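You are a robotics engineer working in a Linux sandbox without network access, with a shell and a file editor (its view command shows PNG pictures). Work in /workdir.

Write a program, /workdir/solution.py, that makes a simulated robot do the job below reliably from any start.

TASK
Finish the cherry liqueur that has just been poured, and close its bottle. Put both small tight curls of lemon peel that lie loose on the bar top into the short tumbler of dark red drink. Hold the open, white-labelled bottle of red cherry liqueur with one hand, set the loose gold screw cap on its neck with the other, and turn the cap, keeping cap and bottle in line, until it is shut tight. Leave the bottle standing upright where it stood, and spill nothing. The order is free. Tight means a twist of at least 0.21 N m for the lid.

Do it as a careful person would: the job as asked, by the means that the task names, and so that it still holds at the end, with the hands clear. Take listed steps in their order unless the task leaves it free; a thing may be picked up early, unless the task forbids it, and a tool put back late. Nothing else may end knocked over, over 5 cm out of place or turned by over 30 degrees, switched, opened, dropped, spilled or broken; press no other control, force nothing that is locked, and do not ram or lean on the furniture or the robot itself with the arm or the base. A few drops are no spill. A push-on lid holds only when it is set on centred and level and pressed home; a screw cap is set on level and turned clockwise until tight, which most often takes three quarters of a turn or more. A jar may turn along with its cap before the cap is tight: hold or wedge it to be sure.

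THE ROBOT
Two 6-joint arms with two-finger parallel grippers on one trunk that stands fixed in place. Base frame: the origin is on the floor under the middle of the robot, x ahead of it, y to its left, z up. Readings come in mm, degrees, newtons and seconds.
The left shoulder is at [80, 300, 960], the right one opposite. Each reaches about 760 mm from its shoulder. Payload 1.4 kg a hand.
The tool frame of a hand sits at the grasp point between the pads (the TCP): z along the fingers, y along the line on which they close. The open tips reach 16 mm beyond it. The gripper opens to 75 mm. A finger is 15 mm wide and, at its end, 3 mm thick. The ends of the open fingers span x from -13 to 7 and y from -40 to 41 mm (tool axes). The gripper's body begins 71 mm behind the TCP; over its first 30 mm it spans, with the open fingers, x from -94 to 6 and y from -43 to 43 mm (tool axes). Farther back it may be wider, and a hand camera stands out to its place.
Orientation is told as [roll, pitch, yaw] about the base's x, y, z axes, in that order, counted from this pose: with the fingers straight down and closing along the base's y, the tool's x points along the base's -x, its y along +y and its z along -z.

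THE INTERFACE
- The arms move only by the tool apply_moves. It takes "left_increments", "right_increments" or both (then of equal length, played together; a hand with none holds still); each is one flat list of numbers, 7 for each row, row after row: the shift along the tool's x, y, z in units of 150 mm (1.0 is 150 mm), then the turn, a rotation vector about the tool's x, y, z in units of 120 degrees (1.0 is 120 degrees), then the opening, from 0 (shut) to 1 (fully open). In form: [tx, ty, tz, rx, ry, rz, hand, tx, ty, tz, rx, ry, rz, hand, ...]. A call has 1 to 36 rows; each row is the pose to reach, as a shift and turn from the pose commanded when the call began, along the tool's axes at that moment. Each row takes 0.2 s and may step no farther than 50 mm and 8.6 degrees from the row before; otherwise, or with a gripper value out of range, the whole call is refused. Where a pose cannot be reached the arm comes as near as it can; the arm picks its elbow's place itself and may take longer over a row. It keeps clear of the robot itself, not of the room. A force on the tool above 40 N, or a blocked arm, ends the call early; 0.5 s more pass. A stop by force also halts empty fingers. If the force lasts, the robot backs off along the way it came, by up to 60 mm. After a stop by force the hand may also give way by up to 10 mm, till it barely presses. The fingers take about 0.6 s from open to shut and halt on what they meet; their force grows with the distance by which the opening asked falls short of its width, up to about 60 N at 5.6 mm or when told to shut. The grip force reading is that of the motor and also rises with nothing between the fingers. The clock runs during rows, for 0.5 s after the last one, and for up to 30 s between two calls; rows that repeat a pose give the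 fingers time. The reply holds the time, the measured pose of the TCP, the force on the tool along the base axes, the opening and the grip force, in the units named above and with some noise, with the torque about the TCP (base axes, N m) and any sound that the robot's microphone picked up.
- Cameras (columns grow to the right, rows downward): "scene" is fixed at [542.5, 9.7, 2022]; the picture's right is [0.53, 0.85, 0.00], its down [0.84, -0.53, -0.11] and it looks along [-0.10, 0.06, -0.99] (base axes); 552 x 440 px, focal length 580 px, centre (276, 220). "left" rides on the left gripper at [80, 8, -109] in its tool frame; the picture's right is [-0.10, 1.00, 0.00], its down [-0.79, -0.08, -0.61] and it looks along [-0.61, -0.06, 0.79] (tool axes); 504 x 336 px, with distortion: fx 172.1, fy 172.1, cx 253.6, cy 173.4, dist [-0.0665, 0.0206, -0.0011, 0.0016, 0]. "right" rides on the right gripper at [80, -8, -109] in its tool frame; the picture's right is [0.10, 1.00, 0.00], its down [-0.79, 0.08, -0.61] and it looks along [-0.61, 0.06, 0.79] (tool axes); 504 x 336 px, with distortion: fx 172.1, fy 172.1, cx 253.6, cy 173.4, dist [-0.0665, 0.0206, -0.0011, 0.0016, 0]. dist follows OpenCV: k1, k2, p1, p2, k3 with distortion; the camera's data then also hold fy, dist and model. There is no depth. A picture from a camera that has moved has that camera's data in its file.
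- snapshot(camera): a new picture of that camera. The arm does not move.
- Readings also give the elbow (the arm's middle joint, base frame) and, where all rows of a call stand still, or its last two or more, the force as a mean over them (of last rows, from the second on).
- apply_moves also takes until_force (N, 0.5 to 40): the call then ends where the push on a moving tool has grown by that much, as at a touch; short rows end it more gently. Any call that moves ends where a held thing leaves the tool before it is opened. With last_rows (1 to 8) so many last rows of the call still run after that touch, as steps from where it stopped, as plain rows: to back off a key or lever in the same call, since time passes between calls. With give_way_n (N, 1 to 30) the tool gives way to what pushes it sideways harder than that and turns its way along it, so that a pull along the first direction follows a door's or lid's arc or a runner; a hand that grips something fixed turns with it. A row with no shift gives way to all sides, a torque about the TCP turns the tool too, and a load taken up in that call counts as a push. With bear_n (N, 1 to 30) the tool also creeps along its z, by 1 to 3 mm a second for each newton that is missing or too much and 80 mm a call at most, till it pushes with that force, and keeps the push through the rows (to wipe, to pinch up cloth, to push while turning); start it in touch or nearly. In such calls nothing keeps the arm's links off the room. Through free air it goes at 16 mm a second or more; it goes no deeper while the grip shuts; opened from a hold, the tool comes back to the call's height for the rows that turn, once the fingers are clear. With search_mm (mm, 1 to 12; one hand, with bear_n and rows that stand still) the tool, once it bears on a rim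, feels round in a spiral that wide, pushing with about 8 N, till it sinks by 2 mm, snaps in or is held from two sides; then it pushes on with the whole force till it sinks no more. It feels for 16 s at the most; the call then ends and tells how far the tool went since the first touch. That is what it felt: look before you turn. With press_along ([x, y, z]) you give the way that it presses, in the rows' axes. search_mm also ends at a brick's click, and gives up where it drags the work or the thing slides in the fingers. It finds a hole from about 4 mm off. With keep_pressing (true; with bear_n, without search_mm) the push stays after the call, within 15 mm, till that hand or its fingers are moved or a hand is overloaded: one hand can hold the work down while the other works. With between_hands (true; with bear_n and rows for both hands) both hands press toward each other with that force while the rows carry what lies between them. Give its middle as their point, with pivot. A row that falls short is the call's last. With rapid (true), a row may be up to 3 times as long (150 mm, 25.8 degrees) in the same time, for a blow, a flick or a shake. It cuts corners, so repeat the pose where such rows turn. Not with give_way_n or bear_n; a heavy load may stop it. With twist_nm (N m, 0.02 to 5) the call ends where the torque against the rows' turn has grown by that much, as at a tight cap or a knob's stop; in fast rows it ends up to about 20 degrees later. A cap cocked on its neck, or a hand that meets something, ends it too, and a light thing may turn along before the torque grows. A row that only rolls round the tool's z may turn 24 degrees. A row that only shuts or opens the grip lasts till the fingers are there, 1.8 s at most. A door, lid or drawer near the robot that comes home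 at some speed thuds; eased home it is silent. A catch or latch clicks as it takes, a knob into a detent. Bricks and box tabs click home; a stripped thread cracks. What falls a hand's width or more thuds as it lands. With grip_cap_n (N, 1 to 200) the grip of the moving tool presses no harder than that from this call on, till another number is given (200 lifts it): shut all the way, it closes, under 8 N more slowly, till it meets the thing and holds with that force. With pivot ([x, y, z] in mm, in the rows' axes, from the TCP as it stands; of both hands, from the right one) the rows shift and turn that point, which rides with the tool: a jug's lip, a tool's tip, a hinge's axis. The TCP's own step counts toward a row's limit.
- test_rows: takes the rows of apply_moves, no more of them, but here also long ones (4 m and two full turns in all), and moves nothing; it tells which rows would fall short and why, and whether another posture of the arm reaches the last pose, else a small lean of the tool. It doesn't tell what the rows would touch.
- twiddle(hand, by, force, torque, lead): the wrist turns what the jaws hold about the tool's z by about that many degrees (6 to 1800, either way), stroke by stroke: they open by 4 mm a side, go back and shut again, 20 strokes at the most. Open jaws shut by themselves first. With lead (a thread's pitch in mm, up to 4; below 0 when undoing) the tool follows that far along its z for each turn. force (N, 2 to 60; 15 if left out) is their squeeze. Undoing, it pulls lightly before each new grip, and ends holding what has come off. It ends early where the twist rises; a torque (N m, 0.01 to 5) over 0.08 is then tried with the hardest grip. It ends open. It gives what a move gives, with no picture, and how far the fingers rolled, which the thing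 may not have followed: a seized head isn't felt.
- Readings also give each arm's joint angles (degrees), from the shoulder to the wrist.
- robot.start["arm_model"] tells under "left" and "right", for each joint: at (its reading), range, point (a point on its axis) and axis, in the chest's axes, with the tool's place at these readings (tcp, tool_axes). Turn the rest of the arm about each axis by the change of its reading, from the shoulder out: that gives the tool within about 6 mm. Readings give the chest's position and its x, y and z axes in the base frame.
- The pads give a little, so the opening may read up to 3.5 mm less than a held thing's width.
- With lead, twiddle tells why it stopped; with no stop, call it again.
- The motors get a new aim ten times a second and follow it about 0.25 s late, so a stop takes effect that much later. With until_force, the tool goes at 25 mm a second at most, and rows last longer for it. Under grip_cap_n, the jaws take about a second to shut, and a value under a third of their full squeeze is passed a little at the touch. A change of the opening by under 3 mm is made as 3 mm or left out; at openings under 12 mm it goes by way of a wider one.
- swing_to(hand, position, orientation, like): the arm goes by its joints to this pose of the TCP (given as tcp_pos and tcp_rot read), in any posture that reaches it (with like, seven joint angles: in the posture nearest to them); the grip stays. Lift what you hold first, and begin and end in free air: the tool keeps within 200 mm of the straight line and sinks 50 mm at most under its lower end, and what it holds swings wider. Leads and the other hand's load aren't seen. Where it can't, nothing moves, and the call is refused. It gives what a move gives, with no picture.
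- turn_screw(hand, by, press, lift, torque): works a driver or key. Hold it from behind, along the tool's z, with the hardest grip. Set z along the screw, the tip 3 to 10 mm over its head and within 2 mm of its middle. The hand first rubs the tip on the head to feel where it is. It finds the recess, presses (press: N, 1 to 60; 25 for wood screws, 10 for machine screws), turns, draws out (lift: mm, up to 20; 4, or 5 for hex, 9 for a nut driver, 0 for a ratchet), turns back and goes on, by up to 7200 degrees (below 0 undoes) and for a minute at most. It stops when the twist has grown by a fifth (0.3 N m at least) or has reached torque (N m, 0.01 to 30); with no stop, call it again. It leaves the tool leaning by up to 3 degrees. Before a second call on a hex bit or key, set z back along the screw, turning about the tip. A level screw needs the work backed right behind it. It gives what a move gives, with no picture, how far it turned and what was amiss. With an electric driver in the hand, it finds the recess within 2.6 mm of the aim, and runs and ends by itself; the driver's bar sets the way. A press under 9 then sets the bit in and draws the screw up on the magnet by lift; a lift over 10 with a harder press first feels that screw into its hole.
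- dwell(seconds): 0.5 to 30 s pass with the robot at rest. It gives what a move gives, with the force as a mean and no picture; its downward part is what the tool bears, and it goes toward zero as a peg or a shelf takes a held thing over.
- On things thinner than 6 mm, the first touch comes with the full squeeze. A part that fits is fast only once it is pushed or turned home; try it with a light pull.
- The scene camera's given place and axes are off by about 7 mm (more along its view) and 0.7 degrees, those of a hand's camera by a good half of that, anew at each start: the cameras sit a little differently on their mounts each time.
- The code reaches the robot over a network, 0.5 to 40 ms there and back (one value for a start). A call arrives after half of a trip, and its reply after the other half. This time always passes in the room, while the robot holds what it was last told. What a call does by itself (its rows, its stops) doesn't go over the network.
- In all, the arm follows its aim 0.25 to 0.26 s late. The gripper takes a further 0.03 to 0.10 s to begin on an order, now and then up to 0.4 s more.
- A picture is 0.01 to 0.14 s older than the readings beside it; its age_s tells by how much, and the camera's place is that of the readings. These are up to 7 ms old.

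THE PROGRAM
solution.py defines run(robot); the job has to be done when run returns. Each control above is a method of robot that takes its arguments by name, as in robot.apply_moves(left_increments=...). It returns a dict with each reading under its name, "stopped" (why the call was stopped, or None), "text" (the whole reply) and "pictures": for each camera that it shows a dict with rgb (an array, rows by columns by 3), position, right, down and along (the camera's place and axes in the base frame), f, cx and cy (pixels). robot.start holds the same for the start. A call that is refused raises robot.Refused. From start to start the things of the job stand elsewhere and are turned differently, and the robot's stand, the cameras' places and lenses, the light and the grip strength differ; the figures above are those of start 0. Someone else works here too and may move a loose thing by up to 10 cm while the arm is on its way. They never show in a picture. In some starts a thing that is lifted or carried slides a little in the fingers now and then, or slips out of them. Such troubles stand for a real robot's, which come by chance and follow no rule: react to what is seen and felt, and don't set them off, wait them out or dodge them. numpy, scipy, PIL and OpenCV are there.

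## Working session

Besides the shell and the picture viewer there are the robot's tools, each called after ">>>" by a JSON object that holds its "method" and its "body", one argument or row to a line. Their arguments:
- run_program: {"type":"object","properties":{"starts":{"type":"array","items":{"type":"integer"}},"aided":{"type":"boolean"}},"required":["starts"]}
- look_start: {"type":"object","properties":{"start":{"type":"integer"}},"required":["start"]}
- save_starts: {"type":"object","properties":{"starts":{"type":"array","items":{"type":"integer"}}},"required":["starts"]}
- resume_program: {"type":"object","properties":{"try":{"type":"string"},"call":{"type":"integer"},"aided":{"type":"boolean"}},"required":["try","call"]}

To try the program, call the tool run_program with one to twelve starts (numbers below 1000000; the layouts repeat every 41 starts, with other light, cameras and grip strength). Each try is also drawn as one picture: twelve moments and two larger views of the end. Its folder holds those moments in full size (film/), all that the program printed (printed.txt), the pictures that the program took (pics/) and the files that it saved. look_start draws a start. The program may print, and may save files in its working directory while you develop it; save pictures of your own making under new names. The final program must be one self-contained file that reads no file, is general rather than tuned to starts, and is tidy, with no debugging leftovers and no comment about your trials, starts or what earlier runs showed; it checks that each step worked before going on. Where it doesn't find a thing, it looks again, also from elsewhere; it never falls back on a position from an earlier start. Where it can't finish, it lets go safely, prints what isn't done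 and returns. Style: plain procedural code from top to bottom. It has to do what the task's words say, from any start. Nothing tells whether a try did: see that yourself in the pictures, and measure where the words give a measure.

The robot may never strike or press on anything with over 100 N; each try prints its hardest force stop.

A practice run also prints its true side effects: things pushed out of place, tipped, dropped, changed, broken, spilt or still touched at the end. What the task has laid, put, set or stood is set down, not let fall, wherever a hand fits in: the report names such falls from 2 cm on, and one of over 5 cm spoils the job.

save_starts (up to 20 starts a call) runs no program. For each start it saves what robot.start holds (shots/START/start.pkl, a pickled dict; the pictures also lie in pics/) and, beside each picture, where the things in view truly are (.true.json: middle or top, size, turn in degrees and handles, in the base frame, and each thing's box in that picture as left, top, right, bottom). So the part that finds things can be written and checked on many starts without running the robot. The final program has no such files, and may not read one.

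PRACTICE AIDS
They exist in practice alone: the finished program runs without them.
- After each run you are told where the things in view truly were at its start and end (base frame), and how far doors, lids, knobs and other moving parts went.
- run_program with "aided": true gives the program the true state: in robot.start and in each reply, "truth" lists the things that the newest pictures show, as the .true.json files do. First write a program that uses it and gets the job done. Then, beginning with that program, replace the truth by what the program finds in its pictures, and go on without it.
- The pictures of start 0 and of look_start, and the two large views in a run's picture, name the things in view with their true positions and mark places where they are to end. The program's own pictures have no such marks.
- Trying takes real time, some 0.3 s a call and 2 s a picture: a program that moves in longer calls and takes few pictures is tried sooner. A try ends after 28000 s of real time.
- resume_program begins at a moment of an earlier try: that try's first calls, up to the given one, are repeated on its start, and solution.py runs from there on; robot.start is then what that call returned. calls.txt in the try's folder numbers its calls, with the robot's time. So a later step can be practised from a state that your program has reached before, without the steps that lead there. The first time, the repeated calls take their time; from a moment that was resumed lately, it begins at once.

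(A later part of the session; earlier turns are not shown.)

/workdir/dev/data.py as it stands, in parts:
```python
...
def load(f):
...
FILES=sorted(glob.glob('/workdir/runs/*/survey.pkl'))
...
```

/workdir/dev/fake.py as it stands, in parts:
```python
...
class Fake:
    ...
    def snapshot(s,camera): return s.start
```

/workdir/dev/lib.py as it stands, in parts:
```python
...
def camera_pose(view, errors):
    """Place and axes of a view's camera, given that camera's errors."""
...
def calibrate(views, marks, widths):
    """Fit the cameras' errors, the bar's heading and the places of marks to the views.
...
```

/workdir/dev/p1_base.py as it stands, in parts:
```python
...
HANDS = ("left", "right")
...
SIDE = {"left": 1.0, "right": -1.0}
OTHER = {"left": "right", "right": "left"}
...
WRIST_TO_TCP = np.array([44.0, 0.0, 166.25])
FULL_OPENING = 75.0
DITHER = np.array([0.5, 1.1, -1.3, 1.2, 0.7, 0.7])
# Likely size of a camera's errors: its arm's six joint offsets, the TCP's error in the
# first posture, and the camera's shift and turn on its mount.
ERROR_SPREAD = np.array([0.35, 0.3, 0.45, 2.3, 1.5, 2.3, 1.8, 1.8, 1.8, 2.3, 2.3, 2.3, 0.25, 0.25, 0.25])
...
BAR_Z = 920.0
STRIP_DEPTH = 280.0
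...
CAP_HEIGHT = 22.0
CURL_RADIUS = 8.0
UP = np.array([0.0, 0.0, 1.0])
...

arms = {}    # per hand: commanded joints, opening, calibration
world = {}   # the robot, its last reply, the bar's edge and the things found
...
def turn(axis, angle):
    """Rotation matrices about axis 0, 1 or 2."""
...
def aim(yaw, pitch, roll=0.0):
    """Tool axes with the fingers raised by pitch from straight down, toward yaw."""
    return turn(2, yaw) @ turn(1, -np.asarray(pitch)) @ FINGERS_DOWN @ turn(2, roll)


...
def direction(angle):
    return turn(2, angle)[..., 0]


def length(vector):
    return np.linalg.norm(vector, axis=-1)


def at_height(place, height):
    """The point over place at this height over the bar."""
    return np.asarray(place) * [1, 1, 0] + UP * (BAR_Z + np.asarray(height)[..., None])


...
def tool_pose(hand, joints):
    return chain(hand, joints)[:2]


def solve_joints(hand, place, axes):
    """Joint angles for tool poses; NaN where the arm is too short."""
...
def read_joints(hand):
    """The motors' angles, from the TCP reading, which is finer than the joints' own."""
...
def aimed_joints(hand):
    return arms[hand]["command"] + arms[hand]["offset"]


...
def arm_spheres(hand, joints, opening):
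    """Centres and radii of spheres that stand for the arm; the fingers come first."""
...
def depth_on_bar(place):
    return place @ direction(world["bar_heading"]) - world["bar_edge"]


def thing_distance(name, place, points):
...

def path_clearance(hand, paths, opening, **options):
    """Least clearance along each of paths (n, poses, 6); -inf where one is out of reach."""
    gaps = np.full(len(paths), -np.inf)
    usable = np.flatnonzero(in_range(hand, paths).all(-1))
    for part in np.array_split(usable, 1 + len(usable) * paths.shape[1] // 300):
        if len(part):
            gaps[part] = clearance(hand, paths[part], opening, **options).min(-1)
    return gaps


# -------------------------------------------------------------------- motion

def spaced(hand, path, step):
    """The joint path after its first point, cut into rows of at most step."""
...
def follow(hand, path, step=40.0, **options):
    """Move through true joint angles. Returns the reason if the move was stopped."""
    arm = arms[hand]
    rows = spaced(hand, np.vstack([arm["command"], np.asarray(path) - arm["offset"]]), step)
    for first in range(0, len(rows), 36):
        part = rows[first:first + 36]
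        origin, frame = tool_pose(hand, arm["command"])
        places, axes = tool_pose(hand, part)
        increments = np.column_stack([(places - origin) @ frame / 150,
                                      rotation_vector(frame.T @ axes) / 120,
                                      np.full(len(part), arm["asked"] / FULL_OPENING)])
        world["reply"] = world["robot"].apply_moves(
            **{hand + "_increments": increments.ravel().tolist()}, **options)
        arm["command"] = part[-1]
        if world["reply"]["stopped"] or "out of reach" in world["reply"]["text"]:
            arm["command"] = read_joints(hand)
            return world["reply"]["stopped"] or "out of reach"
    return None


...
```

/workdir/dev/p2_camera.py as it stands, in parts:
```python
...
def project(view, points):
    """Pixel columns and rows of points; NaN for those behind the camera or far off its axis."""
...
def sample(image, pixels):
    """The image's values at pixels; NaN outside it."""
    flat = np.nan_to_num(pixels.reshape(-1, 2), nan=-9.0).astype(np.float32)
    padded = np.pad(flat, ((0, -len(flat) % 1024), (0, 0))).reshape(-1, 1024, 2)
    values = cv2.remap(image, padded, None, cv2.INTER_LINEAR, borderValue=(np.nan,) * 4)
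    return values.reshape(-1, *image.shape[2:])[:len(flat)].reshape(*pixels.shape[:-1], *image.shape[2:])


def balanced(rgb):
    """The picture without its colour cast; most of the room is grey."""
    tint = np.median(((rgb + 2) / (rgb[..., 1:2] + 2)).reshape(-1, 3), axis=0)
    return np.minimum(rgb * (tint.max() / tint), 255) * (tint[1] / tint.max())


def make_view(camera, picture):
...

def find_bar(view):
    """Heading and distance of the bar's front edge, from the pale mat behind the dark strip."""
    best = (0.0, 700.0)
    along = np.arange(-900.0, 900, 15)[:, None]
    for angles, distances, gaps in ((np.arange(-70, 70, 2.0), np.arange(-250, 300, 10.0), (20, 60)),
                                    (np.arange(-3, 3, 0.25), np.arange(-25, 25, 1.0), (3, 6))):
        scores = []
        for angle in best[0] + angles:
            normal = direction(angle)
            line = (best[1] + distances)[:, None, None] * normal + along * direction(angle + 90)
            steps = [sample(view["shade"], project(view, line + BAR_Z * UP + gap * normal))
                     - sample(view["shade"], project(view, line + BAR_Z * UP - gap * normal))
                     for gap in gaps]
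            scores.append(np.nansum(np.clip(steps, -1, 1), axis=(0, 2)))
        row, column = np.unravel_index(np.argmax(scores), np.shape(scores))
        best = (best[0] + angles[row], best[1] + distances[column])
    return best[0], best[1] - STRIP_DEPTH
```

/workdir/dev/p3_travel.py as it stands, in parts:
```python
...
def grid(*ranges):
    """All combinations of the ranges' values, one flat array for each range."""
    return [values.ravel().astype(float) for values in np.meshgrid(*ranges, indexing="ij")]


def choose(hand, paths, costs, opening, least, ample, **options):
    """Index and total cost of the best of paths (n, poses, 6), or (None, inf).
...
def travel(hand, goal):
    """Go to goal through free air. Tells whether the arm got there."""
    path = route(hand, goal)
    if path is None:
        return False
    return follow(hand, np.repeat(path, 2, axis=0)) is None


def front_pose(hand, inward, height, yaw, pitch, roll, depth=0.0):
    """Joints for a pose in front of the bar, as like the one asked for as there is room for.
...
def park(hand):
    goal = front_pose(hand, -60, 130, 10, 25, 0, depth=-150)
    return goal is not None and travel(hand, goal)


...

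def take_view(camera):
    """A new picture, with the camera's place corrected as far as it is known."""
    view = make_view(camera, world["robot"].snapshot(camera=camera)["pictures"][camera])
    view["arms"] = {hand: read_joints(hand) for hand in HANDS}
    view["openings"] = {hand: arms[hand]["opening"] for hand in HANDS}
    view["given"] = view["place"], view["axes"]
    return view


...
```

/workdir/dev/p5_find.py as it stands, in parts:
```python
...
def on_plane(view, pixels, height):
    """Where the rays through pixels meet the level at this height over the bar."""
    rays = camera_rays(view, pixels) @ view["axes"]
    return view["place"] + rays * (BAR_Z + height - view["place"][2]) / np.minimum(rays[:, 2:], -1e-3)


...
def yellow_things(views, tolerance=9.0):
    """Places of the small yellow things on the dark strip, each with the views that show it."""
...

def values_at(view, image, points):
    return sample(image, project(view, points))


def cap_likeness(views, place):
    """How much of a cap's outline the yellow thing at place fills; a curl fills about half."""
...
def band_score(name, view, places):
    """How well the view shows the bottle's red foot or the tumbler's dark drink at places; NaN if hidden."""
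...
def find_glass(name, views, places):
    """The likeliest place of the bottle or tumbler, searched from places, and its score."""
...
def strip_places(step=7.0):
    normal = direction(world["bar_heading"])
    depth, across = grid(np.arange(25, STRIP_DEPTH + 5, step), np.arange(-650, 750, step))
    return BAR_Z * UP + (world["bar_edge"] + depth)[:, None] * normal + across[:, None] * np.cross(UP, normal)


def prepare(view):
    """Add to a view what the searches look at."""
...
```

```bash
cd /workdir/dev; cat p6_plan.py; cat mk.sh; cat e8.py; cat t18.py; cat t15.py; cat data.py fake.py
```

```text
# --------------------------------------------------------------- grip planning

NO_PLAN = {"cost": np.inf}


def cheapest(plans):
    return min(plans, key=lambda plan: plan["cost"], default=NO_PLAN)


def plan_approach(hand, places, point, poses, costs, opening, least, ample, distance=60.0, **options):
    """The best straight approach that brings a point of the tool to one of places.

    poses holds the candidates' yaw, pitch, roll and the slope that the hand comes down on.
    """
    yaw, pitch, roll, slope = np.broadcast_arrays(*poses)
    axes = aim(yaw, pitch, roll)
    back = (turn(2, yaw) @ turn(1, slope))[..., 0] * -distance
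    steps = np.linspace(1, 0, 4)[:, None] * back[:, None]
    paths = solve_joints(hand, (places - axes @ point)[:, None] + steps, axes[:, None])
    strain = np.maximum(32 - paths[..., 2], 0) + np.maximum(np.abs(paths[..., 4] - 90) - 60, 0)
    best, cost = choose(hand, paths, costs + 0.3 * strain.max(-1), opening, least, ample, **options)
    if best is None:
        return NO_PLAN
    return {"cost": cost, "hand": hand, "path": paths[best], "opening": opening,
            "yaw": yaw[best], "pitch": pitch[best], "roll": roll[best]}


def plan_pinch(hand, name, place, pitches=range(5, 81, 5), rolls=(0,), **options):
    """A fingertip grip on a curl or the cap that lies at place."""
    swing, pitch, roll, slope = grid(range(-90, 91, 10), pitches, rolls, (90, 45))
    costs = 0.06 * np.abs(swing) + 0.15 * np.abs(pitch - 25) + 0.6 * np.abs(roll) + 3 * (slope < 90)
    height, opening = (CAP_HEIGHT / 2, CAP_OPENING) if name == "cap" else (CURL_RADIUS, CURL_OPENING)
    return plan_approach(hand, at_height(place, height), PINCH_POINT,
                         (bearing(hand, place) + swing, pitch, roll, slope), costs, opening, 2, 16,
                         ignore=("bar", name), **options)


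def plan_curl_pinch(hand, name, place, **options):
    return plan_pinch(hand, name, place, rolls=(0, -20, 20, -40, 40, -50, 50, -60, 60), **options)


def plan_side_grip(hand, place, pitch, **options):
    """A grip on the standing cap from the side, as needed to turn it on the neck."""
    swing, slope = grid(range(-70, 71, 10), (45, 75, 20))
    return plan_approach(hand, at_height(place, CAP_HEIGHT / 2), CAP_POINT,
                         (bearing(hand, place) + swing, pitch, 0, slope),
                         0.06 * np.abs(swing) + 0.05 * np.abs(slope - 45), CAP_OPENING, 6, 16,
                         ignore=("bar", "cap"), **options)


def plan_release(hand, opening):
    """The lowest pose in the tumbler's mouth at which the fingers can let go of a curl."""
    tumbler = world["things"]["tumbler"]
    swing, pitch, height, ahead, slope = grid(range(-60, 61, 15), range(5, 96, 10), range(50, 121, 7),
                                              (-10, 0, 10), (90, 45))
    yaw = bearing(hand, tumbler) + swing
    places = at_height(tumbler + ahead[:, None] * direction(yaw), height)
    costs = 0.3 * (height - 50) + 0.05 * np.abs(swing) + 0.3 * np.abs(ahead) + 2 * (slope < 90)
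    return plan_approach(hand, places, PINCH_POINT, (yaw, pitch, 0, slope), costs, opening, 7, 11)


def free_spots(name, depths, radius):
    """Places on the strip with room for the named thing."""
    normal = direction(world["bar_heading"])
    depth, across = grid(depths, np.arange(-450, 451, 40))
    spots = BAR_Z * UP + (world["bar_edge"] + depth)[:, None] * normal + across[:, None] * np.cross(UP, normal)
    return spots[room_at(name, spots) > radius]


def room_at(name, spots):
    """Distance from spots to the nearest other thing."""
    gaps = [length((spots - place)[..., :2]) - (40 if other in ("bottle", "tumbler") else CAP_RADIUS)
            for other, place in world["things"].items() if other != name]
    return np.min(gaps, axis=0)


def plan_relay(name, depths, plan_next, things=None):
    """How to move a small thing to a spot where plan_next(spot) finds a grip on it."""
    place = world["things"][name]
    picks = [plan_pinch(hand, name, place, [pitch], things=things) for hand in HANDS for pitch in (15, 25, 35, 45)]
    if name != "cap":
        picks += [plan_curl_pinch(hand, name, place) for hand in HANDS]
    spots = free_spots(name, depths, 45)
    spots = sorted(((plan_next(spot)["cost"] + 0.02 * length(spot - place), spot) for spot in spots),
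                   key=lambda pair: pair[0])
    best = NO_PLAN
    for cost, spot in spots:
        for pick in picks:
            if cost + pick["cost"] < best["cost"]:
                pitches = [pick["pitch"]] if name == "cap" else range(5, 81, 5)
                put = plan_pinch(pick["hand"], name, spot, pitches, things=things)
                best = cheapest([best, {**pick, "cost": cost + pick["cost"] + put["cost"], "spot": spot}])
    return best


def plan_neck_grip(hand, place, yaws, costs, **options):
    yaw, pitch = grid(yaws, (100, 108, 92))
    things = {**world["things"], "bottle": place}
    return plan_approach(hand, at_height(place, NECK_GRIP_HEIGHT), NECK_POINT, (yaw, pitch, 0, 0),
                         np.repeat(costs, 3) + 0.2 * np.abs(pitch - 100), NECK_OPENING, 6, 12,
                         distance=70.0, things=things, **options)


def carry_line(hand, start, end, yaws, pitch, lift):
    """Joints that take the gripped neck from over start to over end while the hand turns through yaws."""
    share = np.linspace(0, 1, 3 + int(length(end - start) / 25))
    axes = aim(yaws[0] + share * (yaws[1] - yaws[0]), pitch)
    places = at_height(start + share[:, None] * (end - start), NECK_GRIP_HEIGHT + lift)
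    return solve_joints(hand, places - axes @ NECK_POINT, axes)


def plan_carry(hand, spot, twist):
    """How to move the bottle to spot, turning it by about twist."""
    place = world["things"]["bottle"]
    if room_at("bottle", np.linspace(place, spot, 20)).min() < min(50, room_at("bottle", place) - 1):
        return NO_PLAN
    best = NO_PLAN
    for swing in (0, -15, 15, -30, 30, -45, 45):
        yaw = bearing(hand, place) + swing
        grip = plan_neck_grip(hand, place, [yaw], [0.1 * abs(swing)])
        if grip["cost"] < best["cost"]:
            changes = np.arange(-60.0, 61, 10)
            put = plan_neck_grip(hand, spot, yaw + twist + changes, 0.25 * np.abs(changes))
            if grip["cost"] + put["cost"] < best["cost"]:
                line = carry_line(hand, place, spot, (yaw, put["yaw"]), grip["pitch"], 20)
                if choose(hand, line[None], np.zeros(1), 25, 10, 10, ignore=("bottle",))[0] is not None:
                    best = {**grip, "cost": grip["cost"] + put["cost"], "end_yaw": put["yaw"]}
    return best


def turning_poses(hand, place, yaws, pitch, height, point=CAP_POINT):
    axes = aim(yaws, pitch)
    return solve_joints(hand, at_height(place, height) - axes @ point, axes)


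def plan_strokes(hand, place, pitch, partner):
    """The widest run of yaws, from high to low, through which the hand can turn the cap on the neck."""
    yaws = bearing(hand, place) + np.arange(90.0, -91, -5)
    poses = turning_poses(hand, place, yaws, pitch, SEATED_HEIGHT)
    hovers = turning_poses(hand, place, yaws, pitch, HOVER_HEIGHT)
    good = in_range(hand, poses) & in_range(hand, hovers) & (np.abs(poses[:, 4] - 90) < 70)
    things = {**world["things"], "bottle": place}
    good[good] = clearance(hand, poses[good], CAP_OPENING, things=things, partner=partner) >= 3
    runs = np.split(yaws, np.flatnonzero(np.diff(good)) + 1)[int(not good[0])::2]
    return max(runs, key=len, default=yaws[:0])


def plan_station(turner, place):
    """How the other hand holds the bottle at place while the turner screws the cap on."""
    holder = OTHER[turner]
    away = np.arange(-30.0, 61, 10)
    hold = plan_neck_grip(holder, place, bearing(holder, place) - SIDE[holder] * away,
                          0.15 * np.abs(away - 40), ignore=(turner,))
    if hold is NO_PLAN:
        return NO_PLAN
    plans = []
    for pitch in (72, 80):
        yaws = plan_strokes(turner, place, pitch, hold["path"][-1])
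        if len(yaws) >= 7:
            cost = hold["cost"] + 500 / min(5 * len(yaws), 90) + 0.2 * (80 - pitch)
            plans.append({"cost": cost, "turner": turner, "hold": hold, "pitch": pitch, "place": place})
    return cheapest(plans)


def plan_cap_fetch(station):
    """The turner's side grip on the cap, or else the move that brings the cap within such a grip."""
    things = {**world["things"], "bottle": station["place"]}

    def side_grip(place):
        return plan_side_grip(station["turner"], place, station["pitch"], things=things,
                              partner=station["hold"]["path"][-1])

    direct = side_grip(world["things"]["cap"])
    return direct if direct is not NO_PLAN else plan_relay("cap", (55,), side_grip, things)


def plan_capping():
    """Where to cap the bottle and with which hands; it is moved only if that helps much."""
    place = world["things"]["bottle"]
    stations = []
    for spot in [place, *free_spots("bottle", (50, 85, 120, 160), 60)]:
        effort = 0 if spot is place else 25 + 0.03 * length(spot - place)
        stations += [{**station, "cost": station["cost"] + effort}
                     for station in (plan_station(turner, spot) for turner in HANDS) if station is not NO_PLAN]
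    best = NO_PLAN
    for station in sorted(stations, key=lambda plan: plan["cost"]):
        if station["cost"] + 8 >= best["cost"]:
            break
        carry = {"cost": 0}
        if station["place"] is not place:
            carry = cheapest([plan_carry(hand, station["place"], 0) for hand in HANDS])
        if station["cost"] + 0.3 * carry["cost"] < best["cost"]:
            cost = station["cost"] + 0.3 * carry["cost"] + 0.5 * plan_cap_fetch(station)["cost"]
            best = cheapest([best, {**station, "cost": cost, "carry": carry}])
    return best
#!/bin/sh
cd /workdir/dev; cat p[0-9]_*.py > lib.py; cat lib.py "$@" > ../solution.py


def run(robot):
    import pickle
    begin(robot)
    world['bar_heading'],world['bar_edge']=find_bar(make_view('scene',robot.start['pictures']['scene']))
    V=survey()
    for v in V: v['rgb']=v['rgb'].astype(np.uint8);del v['shade']
    pickle.dump(dict(views=V,truth=robot.snapshot(camera='scene')['truth'],bar=(world['bar_heading'],world['bar_edge'])),open('survey.pkl','wb'))
    print(len(V))
from lib import *
import time,sys
from fake import *
np.set_printoptions(suppress=True,precision=0,linewidth=200)
def setup(s):
    r=Fake(s);begin(r);T=truth(s)
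    h,e=find_bar(make_view('scene',r.start['pictures']['scene']))
    for h_ in HANDS: pass
    world['bar_heading']=45.0 if s==25 else 0.0
    dr=[x for x in json.load(open(f'../shots/{s}/pics/000_scene.true.json'))['things'] if 'drawer' in x['name']]
    world['bar_edge']=np.array(dr[0]['handles'][0])@-np.array(dr[0]['axis'])+25
    for h in HANDS: leave_start(h);park(h)
    world['free_depth']=300;k=0
    for s2 in (s+41,s+82,s+123):
        try: T+=[x for x in truth(s2) if not any(x['centre']==y['centre'] for y in T)]
        except FileNotFoundError: pass
    for x in T:
        n={'liqueur bottle':'bottle','tumbler':'tumbler','lid':'cap','lemon twist':'curl'}.get(x['name'])
        if n=='curl': n+=str(k);k+=1
        if n: world['things'][n]=at_height(np.array(x['centre']),0)
    world['free_depth']=max(305,*[depth_on_bar(world['things'][n])+30 for n in ('bottle','tumbler')])
    if 'cap' not in world['things']: world['things']['cap']=np.array([world['bar_edge']+120,250,920])
def d(p): return '-' if p is NO_PLAN else '%s c%.0f y%.0f p%.0f r%.0f'%(p['hand'][0],p['cost'],p['yaw'],p['pitch'],p['roll'])
if __name__=='__main__':
  for s in map(int,sys.argv[1:]) if len(sys.argv)>1 else range(41):
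    setup(s);t=time.time()
    rel={h:plan_release(h,34) for h in HANDS};o='rel '+' '.join(d(p)+(' h%.0f'%(tool_pose(h,p['path'][-1])[0][2]-920) if p is not NO_PLAN else '') for h,p in rel.items())
    for n in ('curl0','curl1'):
        if n not in world['things']: continue
        hs=[h for h in HANDS if rel[h] is not NO_PLAN]
        p=cheapest([plan_curl_pinch(h,n,world['things'][n]) for h in hs]);o+=' | '+d(p)
        if p['cost']>20:
            q=plan_relay(n,(60,110),lambda spot:cheapest([plan_pinch(h,n,spot) for h in hs]));o+=' RELAY '+d(q)
    t1=time.time()
    for n in ('curl0','curl1'): world['things'].pop(n,None)
    c=plan_capping();t2=time.time()
    if c is NO_PLAN: o+=' || NO CAP PLAN'
    else:
        y=plan_strokes(c['turner'],c['place'],c['pitch'],c['hold']['path'][-1]);f=plan_cap_fetch(c)
        o+=' || c%.0f %s p%d %s hold %s str %.0f..%.0f cap %s %s'%(c['cost'],c['turner'],c['pitch'],(c['place']-world['things']['bottle'])[:2],d(c['hold']),y[0],y[-1],d(f),f.get('spot',np.zeros(2))[:2])
        if 'hand' in c['carry']: o+=' carry '+d(c['carry'])+' %.0f'%c['carry']['end_yaw']
    print(s,o,'%.0f+%.0fs'%(t1-t,t2-t1),flush=True)
from data import *
E=[]
for f in FILES:
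    t=time.time();s,V,T=load(f);t1=time.time()
    calibrate(V,np.zeros((0,3)),(8,6,4,3,2))
    Y=yellow_things(V,13);Y=[y for y in Y if len(y[1])>=3]
    m=calibrate(V,np.array([y[0] for y in Y]),(8,5,3,2,2));t2=time.time()
    Y=yellow_things(V);M=np.array(T['cap']+T['curl'])[:,:3]
    o=''
    for p,ow in Y:
        k=length((M-p)[:,:2]).argmin();e=(p-M[k])[:2]
        if len(ow)>1: o+=' %s n%d l%.2f %s'%('Ccc'[k] if length(e)<20 else '???',len(ow),cap_likeness([V[i] for i in ow],p),e)
    row=[]
    for n in ('bottle','tumbler'):
        p,sc=find_glass(n,V,strip_places());e=(p-T[n][0][:3])[:2];row.append(e)
        S=strip_places();S=S[length((S-p)[:,:2])>45];o+=' %s %.2f/%.2f %s'%(n[0].upper(),sc,find_glass(n,V,S)[1],e)
    E.append(row);print(s,o,'%.1f %.1f %.1f'%(t1-t,t2-t1,time.time()-t2))
print(np.mean(E,0),np.std(E,0))
from lib import *
import lib,pickle,glob,time,sys
from fake import truth
np.set_printoptions(suppress=True,precision=1,linewidth=220)
def load(f):
    d=pickle.load(open(f,'rb'));s=int(f.split('start')[1].split('/')[0])
    class R: start=pickle.load(open(f'/workdir/shots/{s%41}/start.pkl','rb'))
    begin(R);world['bar_heading'],world['bar_edge']=d['bar']
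    for v in d['views']:
        v['rgb']=balanced(v['rgb'].astype(np.float32));v['shade']=np.log(v['rgb'].mean(-1)+12)
        v.setdefault('given',(v['place'],v['axes']));v.setdefault('openings',{'left':75,'right':75})
        v['place'],v['axes']=v['mount']=v['given']
        if v['camera'] in HANDS:
            p,R=tool_pose(v['camera'],v['arms'][v['camera']]);v['mount']=((v['place']-p)@R,v['axes']@R)
        prepare(v)
    T={}
    for x in d['truth']+truth(s%41):
        n={'liqueur bottle':'bottle','tumbler':'tumbler','lid':'cap','lemon twist':'curl'}.get(x['name'])
        if n and not any(length(np.array(x['centre'])-y[:3])<3 for y in T.get(n,[])): T.setdefault(n,[]).append(np.array(x['centre']+[x['yaw']]))
    return s,d['views'],T
FILES=sorted(glob.glob('/workdir/runs/*/survey.pkl'))
def save(name,im): cv2.imwrite('/workdir/pics/'+name+'.png',np.clip(im,0,255).astype(np.uint8)[...,::-1] if im.ndim==3 else np.clip(im,0,255).astype(np.uint8))
import pickle,json,numpy as np
from scipy.spatial.transform import Rotation
import lib
def truth(s):
    T=[]
    for c in ('scene','left','right'):
        for x in json.load(open(f'/workdir/shots/{s}/pics/000_{c}.true.json'))['things']:
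            if 'size' in x and not any(y['centre']==x['centre'] for y in T): T.append(x)
    return T
class Fake:
    def __init__(s,n):
        s.start=pickle.load(open(f'/workdir/shots/{n}/start.pkl','rb'));s.r=dict(s.start);s.rows=0;s.calls=0;s.log=[]
    def apply_moves(s,left_increments=None,right_increments=None,**k):
        s.calls+=1;s.r=dict(s.r)
        for h,inc in (('left',left_increments),('right',right_increments)):
            if inc is None: continue
            R=Rotation.from_euler('xyz',s.r[h+'_tcp_rot'],degrees=True).as_matrix()@lib.FINGERS_DOWN;p=np.array(s.r[h+'_tcp_pos'])
            for row in np.reshape(inc,(-1,7)):
                p2=p+R@row[:3]*150;R2=R@Rotation.from_rotvec(row[3:6]*120,degrees=True).as_matrix();s.rows+=1
                q=lib.solve_joints(h,p2,R2);s.log.append((h,q))
            s.r[h+'_tcp_pos']=p2;s.r[h+'_tcp_rot']=Rotation.from_matrix(R2@lib.FINGERS_DOWN).as_euler('xyz',degrees=True);s.r[h+'_joint angles']=np.insert(q,2,0);s.r[h+'_gripper_width']=row[6]*75
        return s.r
    def snapshot(s,camera): return s.start
```

```bash
cd /workdir/dev; cat e9.py; echo ------; cat e7.py; echo -----; cat e6.py | head -80; ls ../runs; cat mont.py
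```

```text
def run(robot):
    import pickle
    begin(robot)
    world['bar_heading'],world['bar_edge']=find_bar(make_view('scene',robot.start['pictures']['scene']))
    for h in HANDS: leave_start(h);park(h)
    T=robot.snapshot(camera='scene')['truth'];world['free_depth']=300
    for x in T:
        n={'liqueur bottle':'bottle','tumbler':'tumbler'}.get(x['name'])
        if n: world['things'][n]=np.array(x['centre'])
    rng=np.random.default_rng(int(abs(robot.start['pictures']['scene']['position'][0])*10));D=[]
    for h in HANDS:
        name='lid' if h=='left' else 'lemon twist'
        c=min([np.array(x['centre']) for x in T if x['name']==name],key=lambda c:length(c-arm_base(h)))
        yaw,pitch=grid(np.arange(-40,41,10),np.arange(10,45,5));A=aim(bearing(h,c)+yaw,pitch)
        P=solve_joints(h,c+np.array([60,30,0])[:,None]*UP,A[:,None])
        b,_=choose(h,P,abs(yaw)*0.1+abs(pitch-25)*0.3,60,3,15,ignore=('bar',))
        set_grip(h,60);travel(h,P[b,0]);follow(h,P[b],step=12);settle(h,P[b,-1]);w=set_grip(h,0,20 if h=='left' else 10);follow(h,P[b,::-1],step=15);print(h,w)
        for k in range(28):
            while True:
                t=np.array([world['bar_edge']+rng.uniform(-120,230),SIDE[h]*rng.uniform(-100,400),rng.uniform(960,1220)])
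                q=solve_joints(h,t,aim(bearing(h,t)+rng.uniform(-55,55),rng.uniform(5,100),rng.uniform(-25,25)))
                if in_range(h,q) and clearance(h,q,30)>35 and travel(h,q): break
            if k%2: shake(h,q)
            r=robot.snapshot(camera=h);v=make_view(h,r['pictures'][h]);v['rgb']=v['rgb'].astype(np.uint8);del v['shade']
            v['arms']={a:read_joints(a) for a in HANDS};v['openings']={a:arms[a]['opening'] for a in HANDS};v['aim']=q;v['k']=k
            x=[x for x in r['truth'] if x['name']==name]
            if x: v['held']=min(x,key=lambda x:length(np.array(x['centre'])-t))
            D.append(v)
        park(h)
    pickle.dump(dict(views=D,truth=T,bar=(world['bar_heading'],world['bar_edge'])),open('held.pkl','wb'))
------
np.set_printoptions(suppress=True,linewidth=200,precision=1)
def T(name,r): return [x for x in r['truth'] if x['name']==name]
def tw(tag,h='right'):
    r=world['robot'].snapshot(camera='scene');print(tag,true_pose(h)[0],world['reply'][h+'_gripper_width'],[(x['centre'],x['yaw'],x['tilt']) for x in T('lemon twist',r)+T('tumbler',r)])
def run(robot):
    begin(robot)
    for h in HANDS: follow(h,straight(h,np.array([280,300*SIDE[h],1010])))
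    G=np.array(T('tumbler',robot.start)[0]['centre']);h='right';J=lambda p,R:solve_joints(h,np.array(p,float),R)
    for c,yaw,th,z in (([514,-29,928],30,35,1030),([450,137,928],50,42,1005)):
        c=np.array(c,float);R=aim(yaw,th);set_grip(h,45)
        follow(h,[J([380,-100,1030],R),J(c+[-30,-30,60],R)]);robot.snapshot(camera=h)
        settle(h,J(c+[0,0,25],R));follow(h,[J(c+[0,0,0],R)],step=10);shake(h,aimed_joints(h));tw('down')
        set_grip(h,0,10);tw('g')
        follow(h,[J(c+[-30,-30,60],R),J([420,-100,1080],aim(25,62))]);robot.snapshot(camera=h);tw('up')
        R=aim(22,62);follow(h,[J([G[0],G[1],1060],R)]);robot.snapshot(camera=h);settle(h,J([G[0],G[1],z],R));robot.snapshot(camera=h);tw('over')
        set_grip(h,32);print(world['reply']['text'][-100:]);tw('rel');follow(h,[J([G[0],G[1],1060],R),J([420,-100,1080],aim(25,45))]);robot.snapshot(camera=h);tw('end')
-----
LOG=[]
def run(robot):
    init(robot);rng=np.random.default_rng(int(abs(robot.start['pictures']['scene']['position'][0])*10))
    for h in SIDE: go(h,[280,300*SIDE[h],1020])
    V={'a':(np.array([.5,1.1,-1.3,1.2,.7,.7]),np.linspace(1.3,0.3,12)),'b':(np.array([.5,1.1,-1.3,1.2,.7,.7]),np.linspace(1.6,0.6,12)),
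       'c':(np.array([.5,1.1,-1.3,1.2,.7,.7]),np.linspace(1.3,0.3,20)),'d':(np.array([.5,1.1,1.1,-1.4,.7,.7]),np.linspace(1.4,0.4,12))}
    for h in SIDE:
        s=SIDE[h]
        for k in range(16):
            while True:
                t=np.array([rng.uniform(300,470),s*rng.uniform(150,420),rng.uniform(1010,1200)]);R=aim(np.degrees(np.arctan2(t[1]-300*s,t[0]-60))+rng.uniform(-45,45),rng.uniform(0,75),rng.uniform(-15,15))
                if ok(h,t,R,5) and ik(h,t,R)[2]>25 and (t+R@[80,0,-109])[2]>1000: break
            q=ik(h,t,R);jgo(h,q);name='abcd'[k%4];amp,dec=V[name];off=np.zeros(6);E=[pose(h)[0]-t]
            for it in range(3):
                play(h,[fk(h,q+off+amp*a*(-1)**i) for i,a in enumerate(dec)]+[fk(h,q+off)]);E.append(pose(h)[0]-t)
                off+=q-ik(h,*pose(h))
            LOG.append((name,h,E));snap(h)
        jgo(h,ik(h,np.array([280,300*s,1020]),aim(0,0)))
    pickle.dump(LOG,open('log.pkl','wb'))
002_start1
005_start0
006_start0
007_start0
008_start0
009_start0
010_start3
011_start3
012_start1
012_start18
012_start3
013_start0
014_start0
014_start19
014_start25
015_start1
015_start10
015_start11
015_start12
015_start2
015_start3
015_start4
015_start5
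015_start6
015_start7
015_start8
015_start9
016_start4
016_start5
016_start7
import sys,cv2,numpy as np
# mont.py out cols scale files...
out,cols,sc=sys.argv[1],int(sys.argv[2]),float(sys.argv[3]);ims=[]
for f in sys.argv[4:]:
    im=cv2.imread(f)
    if ('left' in f or 'right' in f) and im.shape[0]==336: im=im[::-1,::-1]
    im=cv2.resize(im,None,fx=sc,fy=sc,interpolation=cv2.INTER_CUBIC if sc>1 else cv2.INTER_AREA)
    cv2.putText(im,f.split('/')[-1][:-4],(4,14),0,0.5,(0,255,0),1);ims.append(im)
H=max(i.shape[0] for i in ims);W=max(i.shape[1] for i in ims)
ims=[cv2.copyMakeBorder(i,0,H-i.shape[0],0,W-i.shape[1],0) for i in ims]
while len(ims)%cols: ims.append(ims[0]*0)
cv2.imwrite('/workdir/pics/'+out+'.png',np.vstack([np.hstack(ims[i:i+cols]) for i in range(0,len(ims),cols)]))
```

View /workdir/start0/pics/000_scene.png

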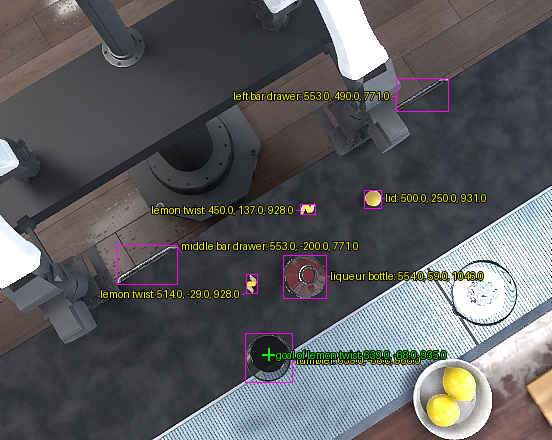

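```bash
cd /workdir/dev; python3 - <<'E'
import re
s=open('p3_travel.py').read()
i=s.index('def take_view(camera):')
open('p3_travel.py','w').write(s[:i].rstrip()+'\n')
s=open('p1_base.py').read()
i=s.index('def path_clearance');j=s.index('# -------------------------------------------------------------------- motion')
s=s[:i]+s[j:]
open('p1_base.py','w').write(s)
E
cat > p7_look.py <<'E'


# -------------------------------------------------------------------- looking

def require(condition, trouble):
    if not condition:
        raise RuntimeError(trouble)


def take_view(camera):
    """A new picture, with the camera's place corrected as far as it is known."""
    view = make_view(camera, world["robot"].snapshot(camera=camera)["pictures"][camera])
    view["arms"] = {hand: read_joints(hand) for hand in HANDS}
    view["openings"] = {hand: arms[hand]["opening"] for hand in HANDS}
    view["mount"] = view["place"], view["axes"]
    if camera in HANDS:
        tool, frame = tool_pose(camera, view["arms"][camera])
        view["mount"] = (view["place"] + arms[camera]["shift"] - tool) @ frame, view["axes"] @ frame
    view["place"], view["axes"] = camera_pose(view, world["errors"][camera])
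    prepare(view)
    return view


def survey():
    """Pictures of the bar from both hands in varied poses, and from the scene camera."""
    world["free_depth"] = 0.0
    views = []
    for hand in HANDS:
        for wish in SURVEY:
            goal = front_pose(hand, *wish)
            if goal is not None and travel(hand, goal):
                views.append(take_view(hand))
        park(hand)
    return views + [take_view("scene")]


def learn_cameras(views):
    calibrate(views, np.zeros((0, 3)), (8, 6, 4, 3, 2))
    marks = [place for place, owners in yellow_things(views, 13) if len(owners) >= 4]
    calibrate(views, np.reshape(marks, (-1, 3)), (8, 5, 3, 2, 2))
    world["bar_edge"] = find_mat([views[-1]], [world["bar_heading"]],
                                 world["bar_edge"] + np.arange(-40.0, 41), (3, 6))[1]


def find_things(views):
    """Note where the bottle, the tumbler and the loose cap and curls are."""
    things, places = {}, strip_places()
    for name in ("bottle", "tumbler"):
        things[name], score = find_glass(name, views, places)
        require(score > 0.25, f"the {name} is not in sight")
        places = places[length(places - things[name]) > 62]
    loose = [(cap_likeness([views[index] for index in owners], place), at_height(place, 0))
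             for place, owners in yellow_things(views)
             if len(owners) >= 4 and length((place - things["tumbler"])[:2]) > 38]
    for index, (likeness, place) in enumerate(sorted(loose, key=lambda pair: -pair[0])):
        things["cap" if index == 0 and likeness > 0.58 else f"curl {index}"] = place
    world["things"] = things
    world["free_depth"] = max(STRIP_DEPTH + 25, *(depth_on_bar(place) + 30 for place in things.values()))


def in_line_of_sight(hand, name, cameras, target):
    """Whether neither glass nor the other arm stands between each of cameras and target."""
    line = target + np.linspace(0.05, 1, 20)[:, None] * (cameras - target)[..., None, :]
    gaps = [thing_distance(other, world["things"][other], line) for other in ("bottle", "tumbler") if other != name]
    centres, radii = arm_spheres(OTHER[hand], aimed_joints(OTHER[hand]), arms[OTHER[hand]]["opening"])
    gaps.append((length(line[..., None, :] - centres[::3]) - radii[::3]).min(-1))
    return np.min(gaps, axis=(0, -1)) > 12


def plan_look(hand, name, yaw):
    """Joints from which the hand's camera sees a thing from close by, about along yaw."""
    distance, slope, below = LOOKS.get(name, LOOKS["small"])
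    swing, farther, flatter, lower = grid(range(-75, 76, 15), (0, 35, 70, 110), (0, 10, 20, -10), (0, 10, 20, -10))
    target = at_height(world["things"][name], 10)
    cameras = target - (distance + farther)[:, None] * (turn(2, yaw + swing) @ turn(1, slope - flatter))[..., 0]
    axes = aim(yaw + swing, 90 - CAMERA_TILT - (slope - flatter) + below + lower)
    poses = solve_joints(hand, cameras - axes @ (CAMERA_PLACE * [1, SIDE[hand], 1]), axes)
    costs = 0.15 * np.abs(swing) + 0.1 * farther + 0.4 * np.abs(flatter) + 0.25 * np.abs(lower)
    poses[~in_line_of_sight(hand, name, cameras, target) | (slope - flatter < 10)] = np.nan
    best, _ = choose(hand, poses[:, None], costs, arms[hand]["opening"], 15, 30)
    return None if best is None else poses[best]


def locate(name, view):
    """Where the view shows a thing, near its noted place; None if it is not there."""
    place = world["things"][name]
    if name in ("bottle", "tumbler"):
        nearby = place + np.column_stack(grid(range(-12, 13, 4), range(-12, 13, 4), [0]))
        found, score = find_glass(name, [view], nearby)
        return found if score > 0.2 and length(found - place) < 16 else None
    if not len(view["blobs"]):
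        return None
    spots = at_height(on_plane(view, view["blobs"][:, :2], CAP_HEIGHT / 2 if name == "cap" else CURL_RADIUS), 0)
    return min(spots, key=lambda spot: length(spot - place)) if length(spots - place).min() < 16 else None


def look_at(hand, name, yaw):
    """Make sure of a thing's place with the camera of the hand that is to go there."""
    goal = plan_look(hand, name, yaw)
    require(goal is not None and travel(hand, goal), f"the {hand} hand cannot look at the {name}")
    place = locate(name, take_view(hand))
    require(place is not None, f"the {name} is no longer where it was")
    world["things"][name] = place
E
python3 - <<'E'
s=open('/workdir/dev/p2_camera.py').read()
i=s.index('def find_bar(view):')
s=s[:i]+'''def find_mat(views, angles, distances, gaps):
    """Heading and distance of the bar's front edge, told by the pale mat behind the dark strip."""
    scores = np.zeros((len(angles), len(distances)))
    for row, angle in enumerate(angles):
        normal = direction(angle)
        line = (BAR_Z * UP + (distances + STRIP_DEPTH)[:, None, None] * normal
                + np.arange(-900.0, 900, 15)[:, None] * direction(angle + 90))
        steps = [values_at(view, view["shade"], line + gap * normal)
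                 - values_at(view, view["shade"], line - gap * normal) for view in views for gap in gaps]
        scores[row] = np.nansum(np.clip(steps, -1, 1), axis=(0, 2))
    row, column = np.unravel_index(scores.argmax(), scores.shape)
    return angles[row], distances[column]


def find_bar(view):
    angle, distance = find_mat([view], np.arange(-70, 70, 2.0), np.arange(170, 720, 10.0), (20, 60))
    return find_mat([view], angle + np.arange(-3, 3, 0.25), distance + np.arange(-25, 25, 1.0), (3, 6))
'''
s=s.replace('''def balanced(rgb):''','''def values_at(view, image, points):
    return sample(image, project(view, points))


def balanced(rgb):''')
open('/workdir/dev/p2_camera.py','w').write(s)
s=open('/workdir/dev/p5_find.py').read()
s=s.replace('''def values_at(view, image, points):
    return sample(image, project(view, points))


''','')
s=s.replace("np.arange(25, STRIP_DEPTH + 5, step)","np.arange(25, STRIP_DEPTH + 55, step)")
open('/workdir/dev/p5_find.py','w').write(s)
s=open('/workdir/dev/p1_base.py').read()
s=s.replace('''FULL_OPENING = 75.0
''','''FULL_OPENING = 75.0
CAMERA_PLACE = np.array([80.0, 8.0, -109.0])
CAMERA_TILT = 37.7
''')
s=s.replace('''arms = {}    # per hand''','''# Poses for the survey (see front_pose), and for a close look: the camera's distance,
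# the slope of its line of sight, and how far under the picture's middle the thing lies.
SURVEY = ((-70, 190, 45, 50, 15), (0, 150, -15, 25, -30), (130, 290, 30, 38, 15),
          (210, 250, -15, 45, -20), (200, 150, 15, 40, 0), (90, 150, 20, 70, 0))
LOOKS = {"bottle": (260, 24, 14), "tumbler": (230, 35, 20), "small": (170, 45, 18)}

arms = {}    # per hand''')
s=s.replace('''    arm = arms[hand]
    rows = spaced(''','''    arm = arms[hand]
    if not np.isfinite(path).all():
        return "out of reach"
    rows = spaced(''')
open('/workdir/dev/p1_base.py','w').write(s)
s=open('/workdir/dev/p3_travel.py').read()
s=s.replace("return follow(hand, np.repeat(path, 2, axis=0)) is None","return follow(hand, [*np.repeat(path, 2, axis=0), goal, goal]) is None")
open('/workdir/dev/p3_travel.py','w').write(s)
E
sh mk.sh; cat > t20.py <<'E'
from data import *
import json
for f in FILES:
    s,V,T=load(f);e0=world['bar_edge']
    learn_cameras(V)
    dr=[x for x in json.load(open(f'../shots/{s}/pics/000_scene.true.json'))['things'] if 'drawer' in x['name']]
    te=np.array(dr[0]['handles'][0])@-np.array(dr[0]['axis'])+25
    eh=find_mat(V[:-1],[world['bar_heading']],world['bar_edge'] + np.arange(-40.0, 41), (4,8))[1]
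    find_things(V)
    print(s,'edge raw %.0f scene %.0f hands %.0f'%(e0-te,world['bar_edge']-te,eh-te),'head %.1f'%world['bar_heading'],list(world['things']))
    for n in ('bottle','tumbler'):
        print('   ',n,np.array([band_score(n,v,world['things'][n][None])[0]*10 for v in V]))
E
python3 t20.py
```

```text
0 edge raw -1 scene 6 hands 5 head -0.1 ['bottle', 'tumbler', 'cap', 'curl 1', 'curl 2']
    bottle [ 9.7  nan  7.4  9.9  8.2 10.   9.7  nan 10.  10.   nan 10.   1.5]
    tumbler [ 1.1  nan  7.5  8.7  8.9  2.5  9.1  nan  7.4 10.   8.9 10.  10. ]
19 edge raw 0 scene -1 hands -3 head 0.1 ['bottle', 'tumbler', 'cap', 'curl 1', 'curl 2']
    bottle [ 7.6  nan  5.1  nan -0.  10.  10.   nan 10.   7.4  nan 10.   1.9]
    tumbler [ 7.1  nan  4.9 -1.2  4.   nan  2.3  8.9 10.  10.  10.   7.1  nan]
25 edge raw -3 scene 3 hands 1 head 45.1 ['bottle', 'tumbler', 'cap', 'curl 1', 'curl 2']
    bottle [ 6.7  7.  10.   nan  7.9  5.3  nan  7.3 10.   nan  8.6  3.2]
    tumbler [ 1.2  nan 10.   nan  nan  9.9  6.6  9.8  nan  7.8  0.1  7.1]
1 edge raw -13 scene -1 hands -2 head -0.3 ['bottle', 'tumbler', 'cap', 'curl 1', 'curl 2']
    bottle [8.2 nan 6.  8.1 9.4 9.9 8.2 nan 8.5 9.2 8.5 9.9 3.5]
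    tumbler [-1.7  nan  7.3  9.9  9.2 10.   6.3  nan  1.4  9.9  9.9 10.   2.9]
10 edge raw -2 scene -1 hands -2 head 0.0 ['bottle', 'tumbler', 'cap', 'curl 1', 'curl 2']
    bottle [10.   7.3  6.5  7.   nan 10.   7.9  nan  9.6 10.   nan  9.4  6.7]
    tumbler [4.4 7.3 7.7 5.8 5.1 3.2 4.9 nan 7.3 6.  5.3 6.1 nan]
11 edge raw -10 scene -4 hands -3 head 0.3 ['bottle', 'tumbler', 'cap', 'curl 1', 'curl 2']
    bottle [10.   9.9  8.4  8.4 10.  10.   8.4  nan  8.6 10.   nan  9.8  1.2]
    tumbler [ 8.7  nan  3.4  6.4  nan 10.  10.   nan  9.9  9.8  nan 10.   5.3]
12 edge raw 27 scene 5 hands 2 head 0.0 ['bottle', 'tumbler', 'cap', 'curl 1', 'curl 2']
    bottle [ 8.8  nan  nan  nan  4.  10.   9.   6.7  9.6 10.  10.   9.1  nan]
    tumbler [ 9.4  nan  8.1  9.4 10.   9.2  8.5  nan -1.9  9.   nan  7.8  2.7]
2 edge raw -4 scene 4 hands 3 head 0.2 ['bottle', 'tumbler', 'cap', 'curl 1', 'curl 2']
    bottle [10.   nan  nan  nan  8.3 10.  10.   6.7  nan  nan  9.6 10.   1.3]
    tumbler [5.9 7.3 5.8 5.9 6.  1.4 2.3 nan 2.8 6.  8.3 4.8 nan]
3 edge raw -20 scene -2 hands -7 head -0.3 ['bottle', 'tumbler', 'cap', 'curl 1', 'curl 2']
    bottle [ 8.6  nan  7.   9.2 10.  10.   7.5  nan  8.   8.7  nan  8.7  2.7]
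    tumbler [ 6.2  nan  4.5  6.9  6.3 10.  10.   nan  1.3  9.   nan 10.   1.7]
4 edge raw 0 scene 1 hands -2 head 0.5 ['bottle', 'tumbler', 'cap', 'curl 1', 'curl 2']
    bottle [ 9.9 10.   nan  nan 10.  10.   7.5  nan  9.3  nan 10.  10.   4.7]
    tumbler [-2.8  6.9  5.3  nan  6.8 10.   4.2  5.1  nan  nan  7.2  nan -4.4]
5 edge raw 8 scene 6 hands 3 head 0.1 ['bottle', 'tumbler', 'cap', 'curl 1', 'curl 2']
    bottle [ 8.9  nan  8.1 10.   9.4 10.   5.7  nan  4.7  8.1  7.9  2.6  6.9]
    tumbler [ 7.1  nan -0.4  7.2  3.5  9.7  6.7  nan  1.9  nan  7.3 10.  -0.8]
6 edge raw 6 scene 7 hands 5 head -0.3 ['bottle', 'tumbler', 'cap', 'curl 1', 'curl 2']
    bottle [10.   nan  nan  nan  9.9 10.   8.   5.6  7.7  6.8  9.4 10.   6.6]
    tumbler [-2.2  1.9  6.3  7.1  5.1  2.1  2.9  nan  4.4  9.4  5.9  5.9  1.9]
7 edge raw -9 scene 1 hands -2 head -0.2 ['bottle', 'tumbler', 'cap', 'curl 1', 'curl 2']
    bottle [ 9.4  nan  6.5  7.1  8.8 10.  10.   nan  8.3  8.   8.3 10.   3. ]
    tumbler [ nan  3.9  nan  9.9  nan  nan  8.6  9.  10.   nan  4.8  9.1  nan]
8 edge raw -13 scene -1 hands -3 head 0.4 ['bottle', 'tumbler', 'cap', 'curl 1', 'curl 2']
    bottle [10.   nan  3.9  nan  9.3 10.   6.1  7.1  6.9  7.5 10.   9.7  2.4]
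    tumbler [ 9.4  nan  3.1  6.4  4.   9.5 10.   nan  5.3  7.   9.9 10.   6. ]
9 edge raw 3 scene 2 hands 0 head 0.4 ['bottle', 'tumbler', 'cap', 'curl 1', 'curl 2']
    bottle [ 7.4  nan  nan  nan  6.9  nan  8.1  4.6  8.3  nan 10.  10.   0.4]
    tumbler [5.6 6.  6.5 nan 6.8 3.6 nan 4.7 nan 5.8 nan nan 4.7]
```

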